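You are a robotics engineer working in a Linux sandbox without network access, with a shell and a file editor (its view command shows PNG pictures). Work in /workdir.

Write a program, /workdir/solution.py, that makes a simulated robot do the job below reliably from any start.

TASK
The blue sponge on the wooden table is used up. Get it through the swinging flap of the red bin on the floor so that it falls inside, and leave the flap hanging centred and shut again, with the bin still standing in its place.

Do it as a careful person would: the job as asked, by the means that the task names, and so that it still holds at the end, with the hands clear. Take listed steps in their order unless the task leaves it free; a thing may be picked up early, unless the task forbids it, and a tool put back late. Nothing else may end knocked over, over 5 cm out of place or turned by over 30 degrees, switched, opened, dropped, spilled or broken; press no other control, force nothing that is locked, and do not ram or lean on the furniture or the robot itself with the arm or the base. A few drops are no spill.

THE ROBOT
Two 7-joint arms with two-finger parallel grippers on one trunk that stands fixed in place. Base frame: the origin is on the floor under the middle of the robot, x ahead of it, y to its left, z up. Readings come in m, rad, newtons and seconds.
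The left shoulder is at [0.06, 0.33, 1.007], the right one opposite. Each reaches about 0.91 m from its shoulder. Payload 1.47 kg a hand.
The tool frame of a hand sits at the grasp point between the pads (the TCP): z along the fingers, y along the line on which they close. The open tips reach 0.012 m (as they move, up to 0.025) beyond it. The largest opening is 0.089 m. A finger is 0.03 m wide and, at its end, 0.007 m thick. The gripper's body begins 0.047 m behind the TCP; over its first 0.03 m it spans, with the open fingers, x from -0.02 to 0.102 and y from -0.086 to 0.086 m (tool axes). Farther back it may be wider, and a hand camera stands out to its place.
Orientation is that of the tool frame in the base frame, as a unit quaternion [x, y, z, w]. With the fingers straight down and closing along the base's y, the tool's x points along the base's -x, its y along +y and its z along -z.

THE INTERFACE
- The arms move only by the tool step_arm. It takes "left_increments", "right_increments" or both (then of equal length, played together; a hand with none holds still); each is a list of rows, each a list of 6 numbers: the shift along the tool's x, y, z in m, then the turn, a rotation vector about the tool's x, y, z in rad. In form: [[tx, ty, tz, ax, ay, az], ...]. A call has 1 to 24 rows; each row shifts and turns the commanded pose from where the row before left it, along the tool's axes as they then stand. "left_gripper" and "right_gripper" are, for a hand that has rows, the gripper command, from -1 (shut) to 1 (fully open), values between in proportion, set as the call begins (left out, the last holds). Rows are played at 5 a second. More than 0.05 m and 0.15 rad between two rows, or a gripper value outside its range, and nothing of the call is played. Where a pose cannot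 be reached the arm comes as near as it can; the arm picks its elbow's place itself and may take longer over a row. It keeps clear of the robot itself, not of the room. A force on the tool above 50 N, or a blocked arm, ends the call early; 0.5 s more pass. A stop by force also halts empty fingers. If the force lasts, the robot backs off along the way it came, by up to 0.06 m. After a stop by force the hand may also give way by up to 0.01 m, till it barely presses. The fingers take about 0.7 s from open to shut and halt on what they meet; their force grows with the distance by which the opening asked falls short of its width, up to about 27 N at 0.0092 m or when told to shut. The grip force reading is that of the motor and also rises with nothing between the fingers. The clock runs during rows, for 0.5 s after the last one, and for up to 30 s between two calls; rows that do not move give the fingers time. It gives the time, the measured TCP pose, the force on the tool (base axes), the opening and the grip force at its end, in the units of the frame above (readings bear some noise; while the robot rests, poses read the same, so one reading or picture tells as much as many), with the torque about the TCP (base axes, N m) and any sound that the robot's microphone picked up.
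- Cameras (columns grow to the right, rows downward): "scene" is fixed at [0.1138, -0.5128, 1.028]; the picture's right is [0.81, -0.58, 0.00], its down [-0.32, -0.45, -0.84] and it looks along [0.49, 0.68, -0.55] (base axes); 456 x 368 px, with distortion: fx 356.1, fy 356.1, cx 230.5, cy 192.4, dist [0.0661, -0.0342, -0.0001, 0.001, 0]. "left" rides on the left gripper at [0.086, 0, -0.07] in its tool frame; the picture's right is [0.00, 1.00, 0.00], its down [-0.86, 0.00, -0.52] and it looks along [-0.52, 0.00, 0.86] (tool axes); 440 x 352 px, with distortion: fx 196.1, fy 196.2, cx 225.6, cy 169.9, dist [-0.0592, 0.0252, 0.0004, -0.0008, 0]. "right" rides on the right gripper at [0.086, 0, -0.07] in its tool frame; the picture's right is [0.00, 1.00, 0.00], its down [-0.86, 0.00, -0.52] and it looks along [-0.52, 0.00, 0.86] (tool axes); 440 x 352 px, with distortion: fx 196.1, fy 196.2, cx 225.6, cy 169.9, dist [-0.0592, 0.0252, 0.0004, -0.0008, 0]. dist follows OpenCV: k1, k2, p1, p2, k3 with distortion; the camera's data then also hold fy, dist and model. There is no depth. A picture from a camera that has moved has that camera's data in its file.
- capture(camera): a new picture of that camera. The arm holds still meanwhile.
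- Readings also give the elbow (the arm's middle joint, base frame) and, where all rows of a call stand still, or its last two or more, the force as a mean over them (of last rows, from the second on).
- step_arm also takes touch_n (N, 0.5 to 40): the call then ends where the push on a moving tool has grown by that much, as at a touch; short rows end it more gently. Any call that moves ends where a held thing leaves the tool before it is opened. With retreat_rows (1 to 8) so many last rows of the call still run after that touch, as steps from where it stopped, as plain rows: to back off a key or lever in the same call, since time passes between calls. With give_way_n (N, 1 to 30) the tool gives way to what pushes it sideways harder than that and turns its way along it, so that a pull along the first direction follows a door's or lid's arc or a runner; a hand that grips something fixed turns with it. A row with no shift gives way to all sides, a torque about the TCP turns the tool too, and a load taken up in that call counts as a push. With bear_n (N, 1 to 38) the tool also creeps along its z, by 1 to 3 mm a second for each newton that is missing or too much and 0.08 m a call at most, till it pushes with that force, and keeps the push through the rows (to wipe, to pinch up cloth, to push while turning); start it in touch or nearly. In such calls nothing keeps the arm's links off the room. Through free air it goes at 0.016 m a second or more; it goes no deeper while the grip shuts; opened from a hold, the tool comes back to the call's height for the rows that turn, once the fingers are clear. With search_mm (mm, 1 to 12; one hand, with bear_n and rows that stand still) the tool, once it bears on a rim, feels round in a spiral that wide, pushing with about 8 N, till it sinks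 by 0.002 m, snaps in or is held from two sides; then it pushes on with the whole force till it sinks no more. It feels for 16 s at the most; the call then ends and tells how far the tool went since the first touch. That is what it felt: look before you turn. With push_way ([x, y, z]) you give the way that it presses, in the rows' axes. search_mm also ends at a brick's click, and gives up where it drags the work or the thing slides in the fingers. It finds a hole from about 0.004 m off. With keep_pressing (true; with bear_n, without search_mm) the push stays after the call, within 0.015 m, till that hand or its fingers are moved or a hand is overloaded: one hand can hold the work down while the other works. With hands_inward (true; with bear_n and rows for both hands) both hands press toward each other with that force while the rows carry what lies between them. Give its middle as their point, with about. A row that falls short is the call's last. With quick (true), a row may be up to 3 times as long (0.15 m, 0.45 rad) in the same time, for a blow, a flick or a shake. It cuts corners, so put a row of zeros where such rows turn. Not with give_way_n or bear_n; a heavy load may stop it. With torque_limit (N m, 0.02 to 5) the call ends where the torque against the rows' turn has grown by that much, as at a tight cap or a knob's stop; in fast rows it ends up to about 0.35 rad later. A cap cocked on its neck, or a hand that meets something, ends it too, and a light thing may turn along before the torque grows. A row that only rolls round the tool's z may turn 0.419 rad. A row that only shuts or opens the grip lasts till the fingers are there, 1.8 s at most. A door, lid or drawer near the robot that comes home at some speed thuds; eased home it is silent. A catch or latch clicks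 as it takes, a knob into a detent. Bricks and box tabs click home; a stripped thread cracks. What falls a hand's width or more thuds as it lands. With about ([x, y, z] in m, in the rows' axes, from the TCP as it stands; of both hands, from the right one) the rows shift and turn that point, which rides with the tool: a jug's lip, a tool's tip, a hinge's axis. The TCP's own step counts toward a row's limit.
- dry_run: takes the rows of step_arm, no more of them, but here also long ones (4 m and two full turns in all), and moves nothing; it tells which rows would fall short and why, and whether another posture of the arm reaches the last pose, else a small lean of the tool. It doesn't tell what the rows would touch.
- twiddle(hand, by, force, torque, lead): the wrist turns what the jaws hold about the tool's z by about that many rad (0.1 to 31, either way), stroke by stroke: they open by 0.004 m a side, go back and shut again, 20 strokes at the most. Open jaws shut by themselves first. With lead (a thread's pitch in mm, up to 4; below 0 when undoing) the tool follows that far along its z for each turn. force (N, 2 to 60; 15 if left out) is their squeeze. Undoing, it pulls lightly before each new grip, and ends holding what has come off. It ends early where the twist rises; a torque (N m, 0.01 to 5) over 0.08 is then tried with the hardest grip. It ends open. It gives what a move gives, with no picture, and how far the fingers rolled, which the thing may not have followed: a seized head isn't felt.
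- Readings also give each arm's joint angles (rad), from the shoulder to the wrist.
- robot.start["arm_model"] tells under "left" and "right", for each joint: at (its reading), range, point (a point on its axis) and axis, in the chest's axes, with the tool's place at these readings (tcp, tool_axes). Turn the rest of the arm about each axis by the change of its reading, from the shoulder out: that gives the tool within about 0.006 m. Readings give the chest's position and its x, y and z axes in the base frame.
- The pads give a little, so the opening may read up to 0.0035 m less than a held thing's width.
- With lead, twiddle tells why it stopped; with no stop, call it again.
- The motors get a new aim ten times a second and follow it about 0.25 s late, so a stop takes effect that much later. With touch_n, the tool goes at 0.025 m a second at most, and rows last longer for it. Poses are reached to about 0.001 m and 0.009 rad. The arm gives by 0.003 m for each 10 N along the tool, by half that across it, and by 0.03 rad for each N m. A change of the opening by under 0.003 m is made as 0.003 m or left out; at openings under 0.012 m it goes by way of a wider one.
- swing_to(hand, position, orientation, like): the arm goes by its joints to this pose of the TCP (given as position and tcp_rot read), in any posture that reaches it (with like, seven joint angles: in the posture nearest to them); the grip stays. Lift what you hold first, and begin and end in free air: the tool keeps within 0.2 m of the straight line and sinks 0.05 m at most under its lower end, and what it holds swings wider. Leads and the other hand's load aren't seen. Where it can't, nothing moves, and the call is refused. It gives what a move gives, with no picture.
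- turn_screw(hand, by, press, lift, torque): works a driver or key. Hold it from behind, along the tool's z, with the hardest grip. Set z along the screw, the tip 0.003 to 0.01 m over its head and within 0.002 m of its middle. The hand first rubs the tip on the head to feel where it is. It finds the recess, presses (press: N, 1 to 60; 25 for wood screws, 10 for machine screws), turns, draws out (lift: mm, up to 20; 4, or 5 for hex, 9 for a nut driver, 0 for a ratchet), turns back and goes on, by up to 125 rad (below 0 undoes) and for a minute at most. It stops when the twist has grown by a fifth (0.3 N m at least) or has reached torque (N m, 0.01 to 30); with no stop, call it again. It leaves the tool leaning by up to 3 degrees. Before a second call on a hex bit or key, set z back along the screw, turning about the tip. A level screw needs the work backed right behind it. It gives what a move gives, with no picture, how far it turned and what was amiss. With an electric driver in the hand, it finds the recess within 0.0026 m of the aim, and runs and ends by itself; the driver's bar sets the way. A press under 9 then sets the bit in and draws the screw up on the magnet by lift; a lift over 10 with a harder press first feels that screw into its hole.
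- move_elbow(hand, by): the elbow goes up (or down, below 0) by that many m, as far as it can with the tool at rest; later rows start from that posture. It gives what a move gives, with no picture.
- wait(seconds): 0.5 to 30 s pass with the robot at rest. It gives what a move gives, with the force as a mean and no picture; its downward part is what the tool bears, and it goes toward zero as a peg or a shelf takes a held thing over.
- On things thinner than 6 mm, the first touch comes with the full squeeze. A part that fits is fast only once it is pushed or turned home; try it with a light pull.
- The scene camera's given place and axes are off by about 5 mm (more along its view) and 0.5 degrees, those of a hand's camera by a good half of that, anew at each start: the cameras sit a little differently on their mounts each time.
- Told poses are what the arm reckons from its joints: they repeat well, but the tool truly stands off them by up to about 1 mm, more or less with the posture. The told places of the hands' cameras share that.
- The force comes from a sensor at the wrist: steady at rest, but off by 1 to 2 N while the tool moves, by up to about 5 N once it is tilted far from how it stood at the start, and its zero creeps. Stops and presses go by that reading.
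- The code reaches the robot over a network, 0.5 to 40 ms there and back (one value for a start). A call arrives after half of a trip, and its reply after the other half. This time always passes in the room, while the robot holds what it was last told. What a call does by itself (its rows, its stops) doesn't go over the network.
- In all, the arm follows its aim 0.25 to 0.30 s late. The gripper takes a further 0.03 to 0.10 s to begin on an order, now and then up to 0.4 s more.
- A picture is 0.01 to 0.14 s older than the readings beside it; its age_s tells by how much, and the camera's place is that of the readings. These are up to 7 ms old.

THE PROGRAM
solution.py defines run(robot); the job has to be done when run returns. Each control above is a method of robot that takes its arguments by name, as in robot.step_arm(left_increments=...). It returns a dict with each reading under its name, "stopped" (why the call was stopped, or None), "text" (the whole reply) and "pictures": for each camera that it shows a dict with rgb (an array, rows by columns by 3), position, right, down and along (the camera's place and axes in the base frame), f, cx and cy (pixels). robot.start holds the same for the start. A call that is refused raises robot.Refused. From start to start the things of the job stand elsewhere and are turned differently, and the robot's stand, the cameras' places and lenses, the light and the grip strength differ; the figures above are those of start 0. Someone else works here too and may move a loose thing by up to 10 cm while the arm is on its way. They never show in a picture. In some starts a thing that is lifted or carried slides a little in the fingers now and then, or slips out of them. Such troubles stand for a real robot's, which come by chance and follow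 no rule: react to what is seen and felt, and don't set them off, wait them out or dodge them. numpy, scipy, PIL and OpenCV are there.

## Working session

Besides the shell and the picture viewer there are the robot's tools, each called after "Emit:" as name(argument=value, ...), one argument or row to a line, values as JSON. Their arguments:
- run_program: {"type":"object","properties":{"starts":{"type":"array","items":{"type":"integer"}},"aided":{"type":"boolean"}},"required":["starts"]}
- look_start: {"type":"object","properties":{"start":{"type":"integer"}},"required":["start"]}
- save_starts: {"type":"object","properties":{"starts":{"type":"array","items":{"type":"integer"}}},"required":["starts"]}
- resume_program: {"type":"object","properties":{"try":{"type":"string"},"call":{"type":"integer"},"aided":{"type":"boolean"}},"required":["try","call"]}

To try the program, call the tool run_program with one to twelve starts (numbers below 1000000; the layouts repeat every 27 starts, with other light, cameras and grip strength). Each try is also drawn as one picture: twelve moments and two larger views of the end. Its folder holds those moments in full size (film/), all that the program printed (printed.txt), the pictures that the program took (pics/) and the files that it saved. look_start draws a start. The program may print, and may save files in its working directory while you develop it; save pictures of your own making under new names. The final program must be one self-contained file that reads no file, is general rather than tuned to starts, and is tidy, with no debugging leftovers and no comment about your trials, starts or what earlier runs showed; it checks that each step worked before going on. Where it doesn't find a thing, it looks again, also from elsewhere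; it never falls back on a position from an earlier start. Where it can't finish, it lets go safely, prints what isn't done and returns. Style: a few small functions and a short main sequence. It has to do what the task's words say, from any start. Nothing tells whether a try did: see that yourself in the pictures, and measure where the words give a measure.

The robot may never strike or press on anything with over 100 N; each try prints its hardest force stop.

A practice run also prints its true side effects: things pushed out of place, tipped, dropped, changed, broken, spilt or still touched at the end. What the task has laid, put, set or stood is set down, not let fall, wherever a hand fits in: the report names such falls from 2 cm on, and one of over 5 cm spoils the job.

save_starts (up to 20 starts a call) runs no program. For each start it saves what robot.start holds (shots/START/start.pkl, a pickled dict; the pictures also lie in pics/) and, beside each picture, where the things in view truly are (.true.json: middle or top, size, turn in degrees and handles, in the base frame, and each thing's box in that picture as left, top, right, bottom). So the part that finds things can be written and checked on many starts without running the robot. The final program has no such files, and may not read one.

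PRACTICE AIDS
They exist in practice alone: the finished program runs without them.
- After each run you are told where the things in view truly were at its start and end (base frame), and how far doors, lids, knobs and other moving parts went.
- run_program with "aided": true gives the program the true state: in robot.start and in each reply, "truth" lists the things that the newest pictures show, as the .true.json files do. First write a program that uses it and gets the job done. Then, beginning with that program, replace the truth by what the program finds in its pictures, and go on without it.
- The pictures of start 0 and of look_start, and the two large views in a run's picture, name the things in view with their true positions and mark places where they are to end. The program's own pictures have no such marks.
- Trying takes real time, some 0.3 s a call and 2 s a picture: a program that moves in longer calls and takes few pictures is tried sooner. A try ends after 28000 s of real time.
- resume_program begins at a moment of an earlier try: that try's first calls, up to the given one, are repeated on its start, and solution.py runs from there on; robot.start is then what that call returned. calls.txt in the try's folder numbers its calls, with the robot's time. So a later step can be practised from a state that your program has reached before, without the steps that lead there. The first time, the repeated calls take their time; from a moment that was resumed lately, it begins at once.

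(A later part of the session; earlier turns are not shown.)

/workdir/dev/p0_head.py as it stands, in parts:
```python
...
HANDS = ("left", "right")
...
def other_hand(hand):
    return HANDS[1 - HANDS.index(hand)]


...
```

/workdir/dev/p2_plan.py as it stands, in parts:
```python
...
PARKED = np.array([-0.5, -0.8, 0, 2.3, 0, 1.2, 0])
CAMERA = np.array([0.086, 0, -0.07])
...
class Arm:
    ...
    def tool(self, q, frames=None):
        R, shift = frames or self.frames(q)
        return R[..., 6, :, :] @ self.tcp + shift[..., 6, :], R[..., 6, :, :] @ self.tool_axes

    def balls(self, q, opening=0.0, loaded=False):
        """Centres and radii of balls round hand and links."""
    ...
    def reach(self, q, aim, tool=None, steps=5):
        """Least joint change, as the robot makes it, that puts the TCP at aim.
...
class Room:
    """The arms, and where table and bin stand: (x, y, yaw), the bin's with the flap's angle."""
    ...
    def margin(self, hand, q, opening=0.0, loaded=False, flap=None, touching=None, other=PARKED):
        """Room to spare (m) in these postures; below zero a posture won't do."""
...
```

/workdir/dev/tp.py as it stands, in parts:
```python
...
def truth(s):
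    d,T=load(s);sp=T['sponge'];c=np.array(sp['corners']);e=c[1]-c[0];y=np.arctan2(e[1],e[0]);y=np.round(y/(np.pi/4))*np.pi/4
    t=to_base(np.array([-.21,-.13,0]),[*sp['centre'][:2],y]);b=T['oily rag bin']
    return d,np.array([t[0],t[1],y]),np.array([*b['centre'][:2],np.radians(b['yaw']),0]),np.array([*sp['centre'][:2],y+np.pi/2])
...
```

```bash
cd /workdir; cat dev/t12.py; echo; cat dev/t14.py; echo; cat dev/t15.py; echo; cat dev/t16.py; echo; cat dev/tp.py; echo; cat dev/showlog.py; cat dev/mont.py; ls runs; ls shots
```

```text
from tv import *
def one(r):
    L=load(r);V=[View(l[2]) for l in L[:eval(sys.argv[1])]];t0=time.time()
    t=see_table(V);t1=time.time();b=see_bin(V);t2=time.time();s=see_sponge(V,t.values);t3=time.time()
    return '%-12s table %.2f %-18s bin %.2f %-22s sponge %.2f %-18s %.0f  t %.1f %.1f %.1f'%(r.split('/')[-1],t.share,err(t.values,ttab(L)),b.share,err(b.values,tbin(L[2])),s.share,err(s.values.place,tsp(L[0])),s.values.size[2]*1e3,t1-t0,t2-t1,t3-t2)
pmap(one,RUNS)

from tv import *
def one(r):
    L=load(r);o=[]
    for k,l in enumerate(L):
        if l[0] not in('flap','end'): continue
        v=View(l[2]);tb=tbin(l);t0=time.time();f=see_bin([v],tb+RANDOM.normal(0,[.004,.004,.02,0]));e=to_local(v.eye,tb)
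        o.append('%-12s %2d true %5.1f eye %4.0f %4.0f share %.2f err %s %.1f'%(r.split('/')[-1],k,np.degrees(tb[3]),e[0]*1e3,e[1]*1e3,f.share,err(f.values,tb),time.time()-t0))
    return '\n'.join(o)
pmap(one,RUNS)

from tv import *
def one(r):
    L=load(r);o='%-12s'%r.split('/')[-1];t=ttab(L)
    for k,l in enumerate(L):
        if l[0] not in('hover','near','round'): continue
        v=View(l[2]);t0=time.time();f=see_sponge([v],t)
        o+=' | %s %.2f %-16s %2.0f %.1f'%(l[0][0],f.share,err(f.values.place,tsp(l)),f.values.size[2]*1e3,time.time()-t0)
    return o
pmap(one,RUNS)

from tv import *
def one(r):
    L=load(r);o='%-12s'%r.split('/')[-1]
    for k,l in enumerate(L):
        if l[0]!='over': continue
        v=View(l[2]);tb=tbin(l)
        for d in ((.002,.002),(.05,0),(0,.05),(-.03,-.03)):
            g=tb+[*d,0,0];f=fit_outline([v],RED,bin_shape,g,(.005,.005,.02,.03),(10,6,4,3));o+=' | %.2f %-16s'%(f.share,err(f.values,tb)[:2])
    return o
pmap(one,RUNS)

import time,sys,os
os.environ['OMP_NUM_THREADS']='1';os.environ['OPENBLAS_NUM_THREADS']='1'
from kin import load
exec(open('/workdir/dev/p0_head.py').read()+open('/workdir/dev/p2_plan.py').read())
np.set_printoptions(precision=3,suppress=True,linewidth=200)
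def truth(s):
    d,T=load(s);sp=T['sponge'];c=np.array(sp['corners']);e=c[1]-c[0];y=np.arctan2(e[1],e[0]);y=np.round(y/(np.pi/4))*np.pi/4
    t=to_base(np.array([-.21,-.13,0]),[*sp['centre'][:2],y]);b=T['oily rag bin']
    return d,np.array([t[0],t[1],y]),np.array([*b['centre'][:2],np.radians(b['yaw']),0]),np.array([*sp['centre'][:2],y+np.pi/2])
held=corners([-.0485,-.031,-.008],[.0485,.031,.027])
def pitch(room,p,i): return np.degrees(np.arcsin(-room.arms[p.hand].tool(p.path[i])[1][2,2]))
def one(s):
    d,t,b,sp=truth(s);room=Room(d,t,b);t0=time.time();out=[]
    g=[plan_grasp(room,h,Sponge(sp,SPONGE)) for h in HANDS]
    f=lambda ps,i:' '.join('%s%6.1f p%2.0f'%(p.hand[0],p.score,pitch(room,p,i)) for p in ps)
    out.append('%2d bin %s table %s grasp %s %.1f'%(s,b[:3],t,f(g,-1),time.time()-t0))
    for a in (1,-1):
        a=a*np.radians(59);t0=time.time()
        o=[plan_push(room,h,0,a) for h in HANDS];c=[plan_push(room,h,a,0) for h in HANDS];dr=[plan_drop(room,h,held,a) for h in HANDS]
        out.append('   %2d | open %s | shut %s | drop %s | %.1f'%(np.sign(a),f(o,4),f(c,4),f(dr,-1),time.time()-t0))
    return '\n'.join(out)
if __name__=='__main__':
    from multiprocessing import Pool
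    with Pool(2) as P:
        for o in P.imap(one,eval(sys.argv[1]) if len(sys.argv)>1 else range(27)): print(o,flush=True)

import sys,pickle,cv2
sys.path.insert(0,'/workdir/dev')
from mont import mont
L=pickle.load(open(sys.argv[1]+'/log.pkl','rb'))
idx=eval(sys.argv[2]) if len(sys.argv)>2 else range(len(L))
cols=int(sys.argv[3]) if len(sys.argv)>3 else 3
sc=float(sys.argv[4]) if len(sys.argv)>4 else 1
ims=[]
for k in idx:
    i=L[k][2]['rgb'].copy(); cv2.putText(i,f'{k} {L[k][0]}',(5,15),0,0.5,(255,255,0),1); ims.append(i)
mont(ims,cols,'/workdir/dev/v.png',sc)
import pickle,numpy as np,cv2,sys
def mont(ims,cols,path,scale=1):
    h=max(i.shape[0] for i in ims); w=max(i.shape[1] for i in ims)
    rows=(len(ims)+cols-1)//cols
    M=np.zeros((rows*h,cols*w,3),np.uint8)
    for k,i in enumerate(ims):
        M[k//cols*h:k//cols*h+i.shape[0],k%cols*w:k%cols*w+i.shape[1]]=i
    if scale!=1: M=cv2.resize(M,None,fx=scale,fy=scale,interpolation=cv2.INTER_AREA if scale<1 else cv2.INTER_CUBIC)
    cv2.imwrite(path,M[:,:,::-1])
if __name__=='__main__':
  for g in range(3):
    ims=[]
    for s in range(g*9,g*9+9):
        d=pickle.load(open(f'shots/{s}/start.pkl','rb'))
        i=d['pictures']['scene']['rgb'].copy(); cv2.putText(i,str(s),(5,20),0,0.7,(255,255,0),2); ims.append(i)
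    mont(ims,3,f'dev/scene{g}.png')
004_start0
005_start0
006_start16
007_start25
008_start25
009_start0
009_start1
010_start1
010_start14
010_start17
010_start2
010_start20
010_start22
010_start24
010_start25
010_start26
010_start5
011_start28
011_start30
011_start31
011_start33
011_start34
011_start35
011_start36
011_start37
011_start38
011_start39
011_start40
011_start47
012_start47
013_start34
0
1
10
11
12
13
14
15
16
17
18
19
2
20
21
22
23
24
25
26
27
28
29
3
30
31
32
33
34
35
36
37
38
39
4
5
6
7
8
9
```

View /workdir/start0/pics/000_scene.png

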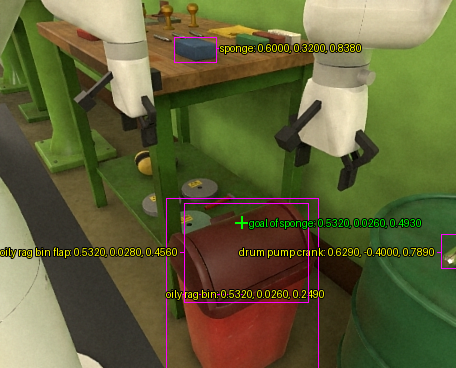

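```bash
cd /workdir/dev; cat kin.py | head -20; cat > /tmp/l.py <<'E'
import sys;sys.path.insert(0,'/workdir/dev')
from tp import *
for s in range(27):
    d,t,b,sp=truth(s);print(s,'table',t[:2],round(np.degrees(t[2])),'bin',b[:2],round(np.degrees(b[2])),'sp',sp[:2],'L',np.array(d['left_position']),'R',np.array(d['right_position']),d['chest position'])
E
cd /workdir; python /tmp/l.py; python dev/showlog.py runs/010_start22 "range(3)" 3 1
```

```text
import pickle,json,numpy as np
from scipy.spatial.transform import Rotation as Rot
from scipy.optimize import minimize
def load(s):
    d=pickle.load(open(f'/workdir/shots/{s}/start.pkl','rb'))
    T={}
    for cam in ('scene','left','right'):
        T.update({x['name']:x for x in json.load(open(f'/workdir/shots/{s}/pics/000_{cam}.true.json'))['things']})
    return d,T
def fk(m,q,chest):
    R=np.eye(3);p=np.zeros(3);pts=[]
    for i in range(7):
        a=np.array(m['axis'][i]);a=a/np.linalg.norm(a);c=np.array(m['point'][i])
        pts.append(R@c+p+chest)
        Ri=Rot.from_rotvec(a*(q[i]-m['at'][i])).as_matrix()
        p=p+R@(c-Ri@c);R=R@Ri
    return R@np.array(m['tcp'])+p+chest,R@np.array(m['tool_axes']).T,pts
if __name__=='__main__':
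    np.set_printoptions(precision=4,suppress=True)
    d,T=load(0)
0 table [0.39 0.19] 0 bin [0.532 0.026] 175 sp [0.6  0.32] L [0.359 0.157 0.73 ] R [ 0.545 -0.178  0.732] [-0.0001, 0.0, 1.0072]
1 table [0.44 0.19] 0 bin [0.743 0.068] -93 sp [0.65 0.32] L [0.356 0.163 0.817] R [ 0.502 -0.196  0.81 ] [0.0, -0.0001, 1.0069]
2 table [0.39 0.19] 0 bin [ 0.729 -0.013] -63 sp [0.6  0.32] L [0.364 0.144 0.739] R [ 0.593 -0.242  0.801] [-0.0001, 0.0, 1.007]
3 table [0.39 0.19] 0 bin [ 0.475 -0.012] 9 sp [0.6  0.32] L [0.375 0.112 0.725] R [ 0.585 -0.282  0.797] [0.0001, 0.0001, 1.0069]
4 table [0.39 0.19] 0 bin [ 0.56  -0.036] 146 sp [0.6  0.32] L [0.447 0.124 0.794] R [ 0.524 -0.213  0.721] [0.0001, -0.0, 1.0069]
5 table [0.39 0.19] 0 bin [ 0.442 -0.057] 152 sp [0.6  0.32] L [0.365 0.142 0.773] R [ 0.515 -0.343  0.776] [0.0001, -0.0, 1.007]
6 table [0.39 0.19] 0 bin [ 0.636 -0.018] -106 sp [0.6  0.32] L [0.359 0.155 0.773] R [ 0.463 -0.199  0.794] [0.0001, 0.0001, 1.0071]
7 table [0.39 0.24] 0 bin [0.594 0.076] 17 sp [0.6  0.37] L [0.319 0.227 0.757] R [ 0.438 -0.148  0.743] [0.0, -0.0, 1.0071]
8 table [0.44 0.19] 0 bin [ 0.674 -0.011] -171 sp [0.65 0.32] L [0.364 0.143 0.802] R [ 0.548 -0.2    0.761] [0.0, -0.0, 1.0068]
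9 table [0.39 0.19] 0 bin [ 0.698 -0.054] -154 sp [0.6  0.32] L [0.358 0.159 0.712] R [ 0.475 -0.197  0.729] [-0.0001, -0.0001, 1.0069]
10 table [0.39 0.19] 0 bin [0.546 0.037] 33 sp [0.6  0.32] L [0.36  0.154 0.798] R [ 0.479 -0.214  0.761] [0.0001, -0.0, 1.007]
11 table [0.44 0.24] 0 bin [ 0.548 -0.003] -151 sp [0.65 0.37] L [0.36  0.153 0.729] R [ 0.45  -0.238  0.781] [-0.0, -0.0, 1.007]
12 table [0.44 0.19] 0 bin [0.426 0.061] 65 sp [0.65 0.32] L [0.349 0.178 0.717] R [ 0.496 -0.125  0.717] [0.0003, -0.0001, 1.007]
13 table [0.39 0.24] 0 bin [0.502 0.096] -11 sp [0.6  0.37] L [0.341 0.193 0.726] R [ 0.553 -0.128  0.807] [-0.0001, -0.0001, 1.007]
14 table [0.44 0.19] 0 bin [ 0.539 -0.096] 49 sp [0.65 0.32] L [0.371 0.124 0.811] R [ 0.514 -0.306  0.759] [0.0, -0.0001, 1.0069]
15 table [0.39 0.24] 0 bin [0.506 0.037] -116 sp [0.6  0.37] L [0.34  0.194 0.74 ] R [ 0.581 -0.253  0.812] [0.0002, 0.0001, 1.0071]
16 table [0.44 0.14] 0 bin [0.426 0.028] 0 sp [0.65 0.27] L [0.357 0.16  0.752] R [ 0.633 -0.156  0.776] [0.0003, -0.0, 1.0071]
17 table [0.39 0.19] 0 bin [0.787 0.037] -35 sp [0.6  0.32] L [0.34  0.195 0.75 ] R [ 0.474 -0.148  0.766] [-0.0001, -0.0001, 1.007]
18 table [0.39 0.24] 0 bin [0.62 0.03] -178 sp [0.6  0.37] L [0.346 0.182 0.809] R [ 0.515 -0.241  0.759] [0.0001, 0.0001, 1.0071]
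19 table [0.39 0.19] 0 bin [0.735 0.043] -154 sp [0.6  0.32] L [0.354 0.166 0.742] R [ 0.579 -0.258  0.818] [-0.0001, -0.0001, 1.007]
20 table [0.693 0.071] -45 bin [0.467 0.006] -153 sp [0.933 0.014] L [0.579 0.287 0.794] R [ 0.54  -0.256  0.805] [-0.0001, 0.0001, 1.007]
21 table [0.39 0.24] 0 bin [0.38  0.057] 87 sp [0.6  0.37] L [0.313 0.235 0.775] R [ 0.585 -0.123  0.804] [-0.0001, 0.0, 1.0069]
22 table [0.424 0.34 ] 45 bin [0.584 0.003] -67 sp [0.481 0.58 ] L [0.484 0.166 0.747] R [ 0.496 -0.193  0.767] [-0.0, -0.0001, 1.007]
23 table [0.44 0.19] 0 bin [ 0.494 -0.129] -4 sp [0.65 0.32] L [0.455 0.087 0.727] R [ 0.47  -0.364  0.758] [0.0001, -0.0, 1.0069]
24 table [0.19 0.39] 0 bin [0.601 0.236] 48 sp [0.4  0.52] L [0.336 0.318 0.814] R [ 0.528 -0.014  0.734] [-0.0002, -0.0001, 1.0069]
25 table [0.707 0.269] 45 bin [0.762 0.001] 7 sp [0.764 0.509] L [0.451 0.2   0.733] R [ 0.475 -0.235  0.71 ] [0.0, -0.0001, 1.0071]
26 table [0.39 0.19] 0 bin [0.754 0.055] -61 sp [0.6  0.32] L [0.357 0.164 0.815] R [ 0.558 -0.138  0.743] [-0.0, 0.0002, 1.007]
```

View /workdir/dev/v.png

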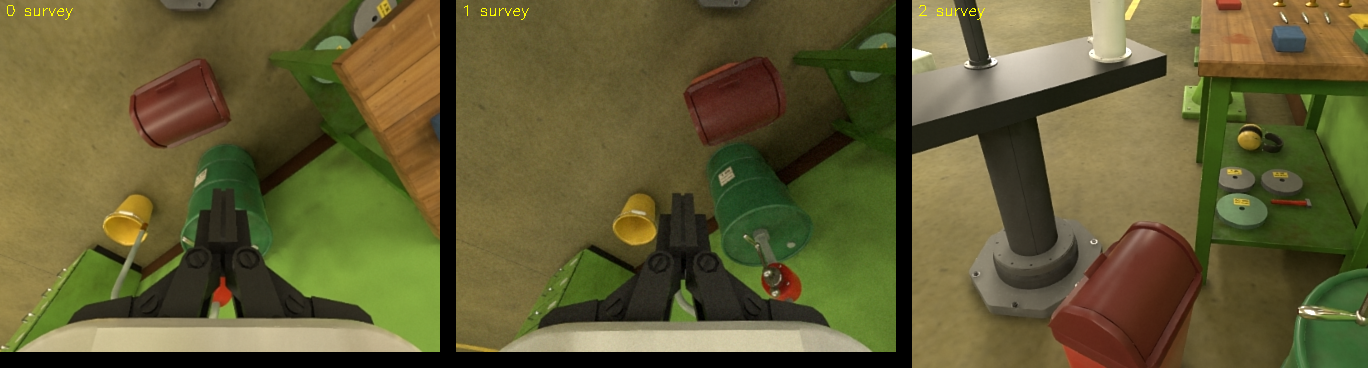

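```bash
cd /workdir; cat > /tmp/l.py <<'E'
import sys;sys.path.insert(0,'/workdir/dev')
from tp import *
d,t,b,sp=truth(0);room=Room(d,t,b)
for h in HANDS:
    p,R=room.arms[h].tool(PARKED);print(h,p,'\n',R,'eye',p+R@CAMERA,'look',R@[-.52,0,.86])
for s in range(27):
    d,t,b,sp=truth(s);room=Room(d,t,b);o='%2d'%s
    for h in HANDS:
        a=room.arms[h];q=a.posture[None];p,R=a.tool(q)
        for z in np.linspace(p[0,2],1.08,8): q,m=a.reach(q,np.array([[p[0,0],p[0,1],z]]),R)
        a.posture=q[0]
    for h in HANDS:
        a=room.arms[h];Q=np.linspace(a.posture,PARKED,20);c,r=a.balls(Q)
        o+=' | %s %s low %.3f margin %.3f'%(h[0],a.posture,(c[...,2]-r)[:,:25].min(),room.margin(h,Q,other=room.arms[other_hand(h)].posture).min());a.posture=PARKED
    print(o)
E
python /tmp/l.py; python dev/t15.py
```

```text
left [0.355 0.491 1.16 ] 
 [[ 0.793  0.48   0.375]
 [ 0.434 -0.878  0.205]
 [ 0.427 -0.    -0.904]] eye [0.397 0.514 1.26 ] look [-0.09  -0.049 -1.   ]
right [ 0.355 -0.491  1.16 ] 
 [[ 0.793 -0.479  0.375]
 [-0.433 -0.878 -0.205]
 [ 0.427  0.    -0.904]] eye [ 0.397 -0.514  1.26 ] look [-0.09   0.049 -1.   ]
 0 | l [-0.058 -0.511  0.44   2.144  0.211  1.469 -2.833] low 1.055 margin 0.030 | r [-0.579  0.175  0.979  1.591 -0.146  1.455 -2.731] low 1.054 margin 0.030
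 1 | l [ 1.015 -0.512 -0.376  2.157 -0.183  1.469 -2.441] low 1.055 margin 0.030 | r [-0.969 -0.164  1.166  1.779  0.151  1.428 -2.95 ] low 1.054 margin 0.030
 2 | l [-0.008 -0.465  0.43   2.115  0.189  1.457 -2.781] low 1.055 margin 0.030 | r [-0.641  0.367  1.026  1.427 -0.312  1.521 -2.77 ] low 1.054 margin 0.030
 3 | l [ 0.152 -0.353  0.371  2.043  0.126  1.43  -2.658] low 1.055 margin 0.030 | r [-0.933  0.453  1.34   1.487 -0.44   1.547 -2.749] low 1.029 margin 0.030
 4 | l [-0.228 -0.179  0.649  1.868  0.11   1.417 -2.744] low 1.055 margin 0.030 | r [-0.873  0.002  1.123  1.716 -0.002  1.425 -2.891] low 1.051 margin 0.030
 5 | l [ 0.045 -0.45   0.395  2.111  0.169  1.454 -2.758] low 1.055 margin 0.030 | r [ 1.7    0.304 -1.916  1.795  0.288  1.458  2.876] low 0.971 margin 0.014
 6 | l [ 0.321 -0.455  0.161  2.146  0.071  1.446 -2.688] low 1.055 margin 0.030 | r [-0.549 -0.266  0.748  1.912  0.181  1.43  -2.95 ] low 1.055 margin 0.030
 7 | l [ 0.864 -0.729 -0.317  2.297 -0.209  1.55  -2.514] low 1.055 margin 0.030 | r [-0.281 -0.255  0.633  1.927  0.152  1.424 -2.827] low 1.055 margin 0.030
 8 | l [ 0.485 -0.41   0.053  2.116  0.022  1.435 -2.611] low 1.055 margin 0.030 | r [-0.65   0.158  1.     1.606 -0.134  1.449 -2.784] low 1.053 margin 0.030
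 9 | l [-0.118 -0.532  0.478  2.147  0.237  1.477 -2.863] low 1.055 margin 0.030 | r [-0.667 -0.237  0.863  1.871  0.181  1.429 -2.95 ] low 1.055 margin 0.030
10 | l [ 0.599 -0.443 -0.052  2.143 -0.022  1.442 -2.588] low 1.055 margin 0.030 | r [-0.654 -0.227  0.821  1.874  0.168  1.422 -2.95 ] low 1.055 margin 0.030
11 | l [-0.069 -0.503  0.456  2.134  0.216  1.471 -2.828] low 1.055 margin 0.030 | r [-0.303 -0.298  0.452  1.988  0.13   1.424 -2.95 ] low 1.055 margin 0.030
12 | l [-0.178 -0.6    0.476  2.187  0.262  1.504 -2.936] low 1.055 margin 0.030 | r [-0.182  0.015  0.629  1.702 -0.008  1.428 -2.694] low 1.055 margin 0.030
13 | l [-0.123 -0.632  0.403  2.225  0.234  1.51  -2.947] low 1.055 margin 0.030 | r [-0.264  0.258  0.777  1.474 -0.181  1.481 -2.629] low 1.055 margin 0.030
14 | l [ 0.502 -0.358  0.068  2.073  0.023  1.425 -2.581] low 1.055 margin 0.030 | r [-0.82  -0.123  0.816  1.808  0.09   1.418 -2.95 ] low 1.055 margin 0.030
15 | l [-0.076 -0.625  0.372  2.229  0.215  1.505 -2.926] low 1.055 margin 0.030 | r [-0.883  0.466  1.354  1.485 -0.454  1.551 -2.685] low 1.028 margin 0.030
16 | l [-0.024 -0.514  0.409  2.152  0.197  1.471 -2.826] low 1.055 margin 0.030 | r [-0.17   0.585  0.789  1.056 -0.404  1.642 -2.642] low 1.055 margin 0.030
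17 | l [ 0.193 -0.583  0.184  2.235  0.101  1.482 -2.804] low 1.055 margin 0.030 | r [-0.434 -0.133  0.788  1.818  0.098  1.416 -2.807] low 1.055 margin 0.030
18 | l [ 1.015 -0.587 -0.389  2.203 -0.212  1.492 -2.44 ] low 1.055 margin 0.030 | r [-1.659  0.154  1.944  1.772 -0.145  1.427 -2.831] low 0.987 margin 0.016
19 | l [-0.091 -0.545  0.443  2.163  0.225  1.483 -2.869] low 1.055 margin 0.030 | r [-0.893  0.422  1.321  1.503 -0.41   1.53  -2.724] low 1.031 margin 0.030
20 | l [-0.983  0.422  1.354  1.518 -0.412  1.532 -2.773] low 1.028 margin 0.030 | r [-1.207  0.411  1.64   1.668 -0.41   1.508 -2.675] low 0.994 margin 0.030
21 | l [ 0.964 -0.79  -0.38   2.311 -0.268  1.585 -2.456] low 1.055 margin 0.030 | r [-0.19   0.406  0.771  1.299 -0.278  1.544 -2.596] low 1.055 margin 0.030
22 | l [-0.395 -0.108  0.719  1.805  0.072  1.42  -2.83 ] low 1.055 margin 0.030 | r [-0.808 -0.156  1.028  1.799  0.135  1.425 -2.948] low 1.055 margin 0.030
23 | l [ 0.044 -0.057  0.491  1.773  0.027  1.419 -2.612] low 1.055 margin 0.030 | r [ 0.281 -0.239 -0.318  1.954 -0.074  1.417  2.95 ] low 1.055 margin 0.030
24 | l [ 0.794 -0.812 -0.469  2.291 -0.333  1.605 -2.693] low 1.055 margin 0.030 | r [ 0.29   0.34   0.397  1.305 -0.13   1.522 -2.468] low 1.055 margin 0.030
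25 | l [-0.41  -0.287  0.626  1.952  0.169  1.425 -2.95 ] low 1.055 margin 0.030 | r [-0.528 -0.234  0.663  1.907  0.144  1.423 -2.95 ] low 1.055 margin 0.030
26 | l [ 0.959 -0.504 -0.337  2.16  -0.163  1.46  -2.463] low 1.055 margin 0.030 | r [-0.29   0.264  0.787  1.469 -0.187  1.486 -2.645] low 1.055 margin 0.030
009_start0   | h 0.80 [ 1.5  2.7 -0.2] 35 0.3 | n 0.84 [ 1.5  3.7 -0.1] 35 0.3 | r 0.88 [ 1.5  4.9 -0.2] 35 0.4
010_start1   | h 0.81 [ 0.3 -5.1 -0.3] 35 0.3 | n 0.81 [-0.  -2.9 -0.2] 35 0.3 | r 0.92 [-0.4 -2.7 -0.3] 35 0.4
010_start14  | h 0.78 [ 1.3 -0.5 -0.1] 35 0.4 | n 0.82 [1.4 1.3 0.1]    35 0.4 | r 0.89 [0.9 2.2 0. ]    35 0.4
010_start17  | h 0.88 [-0.9  2.1  0.1] 35 0.3 | n 0.89 [-1.3  1.6  0.2] 35 0.4 | r 0.92 [-1.   1.4  0.1] 35 0.4
010_start2   | h 0.85 [ 1.6 -4.4 -0.1] 35 0.3 | n 0.89 [ 1.9 -3.6  0. ] 35 0.4 | r 0.90 [ 2.  -3.7 -0.1] 35 0.4
010_start20  | h 0.80 [-2.6 -0.   0.2] 35 0.5 | n 0.76 [-1.4  0.7  0.2] 35 0.5 | r 0.85 [-1.   1.   0.4] 35 0.5 | h 0.80 [-2.6 -1.4  0.1] 35 0.5 | n 0.83 [-2.1 -1.   0. ] 35 0.5 | r 0.90 [-2.  -1.6  0. ] 35 0.5 | h 0.83 [-1.3  0.4  0.4] 35 0.5 | n 0.83 [-0.5  1.3  0.5] 35 0.5 | r 0.89 [ -5.8 -10.6   0.6] 62 0.5 | h 0.28 [225.1 206.1  81.7] 62 0.5
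010_start22  | h 0.83 [ 3.7 -2.3 -0.8] 35 0.5 | n 0.86 [ 2.7 -1.9 -0.8] 35 0.5 | r 0.92 [ 2.8 -1.8 -0.8] 35 0.5
010_start24  | h 0.82 [-1.5  3.4 -0.3] 35 0.3 | n 0.81 [-1.6  2.3 -0.2] 35 0.4 | r 0.90 [-2.2  1.4 -0.3] 35 0.4
010_start25  | h 0.78 [-5.1  1.1 -0.3] 35 0.5 | n 0.82 [-4.7  0.7 -0.3] 35 0.5 | r 0.69 [-3.8  0.2 -0.2] 35 0.5
010_start26  | h 0.85 [-2.9  5.2 -0.3] 35 0.3 | n 0.86 [-3.3  6.1 -0.3] 35 0.4 | r 0.89 [-3.2  5.8 -0.3] 35 0.4
010_start5   | h 0.84 [-0.3 -1.9 -0. ] 35 0.3 | n 0.88 [-0.1 -0.9 -0.1] 35 0.4 | r 0.91 [ 0.2 -0.8 -0.1] 35 0.4
011_start28  | h 0.83 [ 2.  -2.8 -0.1] 35 0.3 | n 0.89 [ 1.9 -2.1 -0.2] 35 0.4 | r 0.91 [ 2.1 -2.1 -0.2] 35 0.4
011_start30  | h 0.83 [-1.5  1.2 -0.1] 35 0.3 | n 0.82 [-2.1  2.1 -0.2] 35 0.4 | r 0.91 [-1.9  2.4 -0.1] 35 0.4
011_start31  | h 0.83 [-0.1 -1.3  0.1] 35 0.3 | n 0.84 [-0.1 -0.1  0.1] 35 0.4 | r 0.89 [0.5 0.6 0. ]    35 0.4
011_start33  | h 0.83 [ 3.5 -2.9 -0.1] 35 0.4 | n 0.81 [ 2.7 -1.9  0. ] 35 0.4 | r 0.91 [ 2.9 -2.   0. ] 35 0.4
011_start34  | h 0.83 [ 0.6 -1.5 -0.1] 35 0.3 | n 0.86 [ 0.9 -0.2  0. ] 35 0.4 | r 0.90 [ 1.6 -0.4 -0.1] 35 0.4
011_start35  | h 0.87 [ 0.5 -3.  -0.1] 35 0.4 | n 0.85 [ 0.4 -4.1 -0.1] 35 0.4 | r 0.87 [ 0.9 -4.6 -0. ] 35 0.4
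011_start36  | h 0.80 [-0.2 -1.9 -0.1] 35 0.4 | n 0.83 [-0.5  0.6 -0. ] 35 0.4 | r 0.90 [-0.8  1.  -0.1] 35 0.4
011_start37  | h 0.85 [-0.7 -0.9 -0.1] 35 0.4 | n 0.86 [-0.7  0.1 -0.2] 35 0.5 | r 0.90 [-0.3 -0.3 -0.2] 35 0.4
011_start38  | h 0.82 [ 0.3  3.3 -0.2] 35 0.5 | n 0.83 [ 0.1  1.  -0.3] 35 0.4 | r 0.90 [ 0.5  1.1 -0.3] 35 0.4
011_start39  | h 0.82 [-0.1 -2.  -0.1] 35 0.4 | n 0.79 [-0.1 -0.8  0. ] 35 0.4 | r 0.87 [ 0.1  0.1 -0.1] 35 0.4
011_start40  | h 0.86 [ 0.2 -0.2  0.1] 35 0.4 | n 0.85 [ 0.4 -0.8  0.2] 35 0.4 | r 0.90 [ 0.7 -0.9  0.2] 35 0.5
011_start47  | h 0.84 [1.4 0.3 0.2]    35 0.5 | n 0.81 [1.6 0.6 0.2]    35 0.5 | r 0.87 [1.9 0.5 0.3]    35 0.5 | h 0.87 [ 1.  -0.  -0.5] 35 0.5 | n 0.86 [ 0.8 -0.  -0.5] 35 0.5 | r 0.85 [-16.2 -30.7  -0.4] 62 0.5
013_start34  | h 0.81 [-1.8  1.8 -0. ] 35 0.4 | n 0.86 [-1.4  0.6 -0. ] 35 0.4 | r 0.91 [-1.5  0.6  0. ] 35 0.4
```

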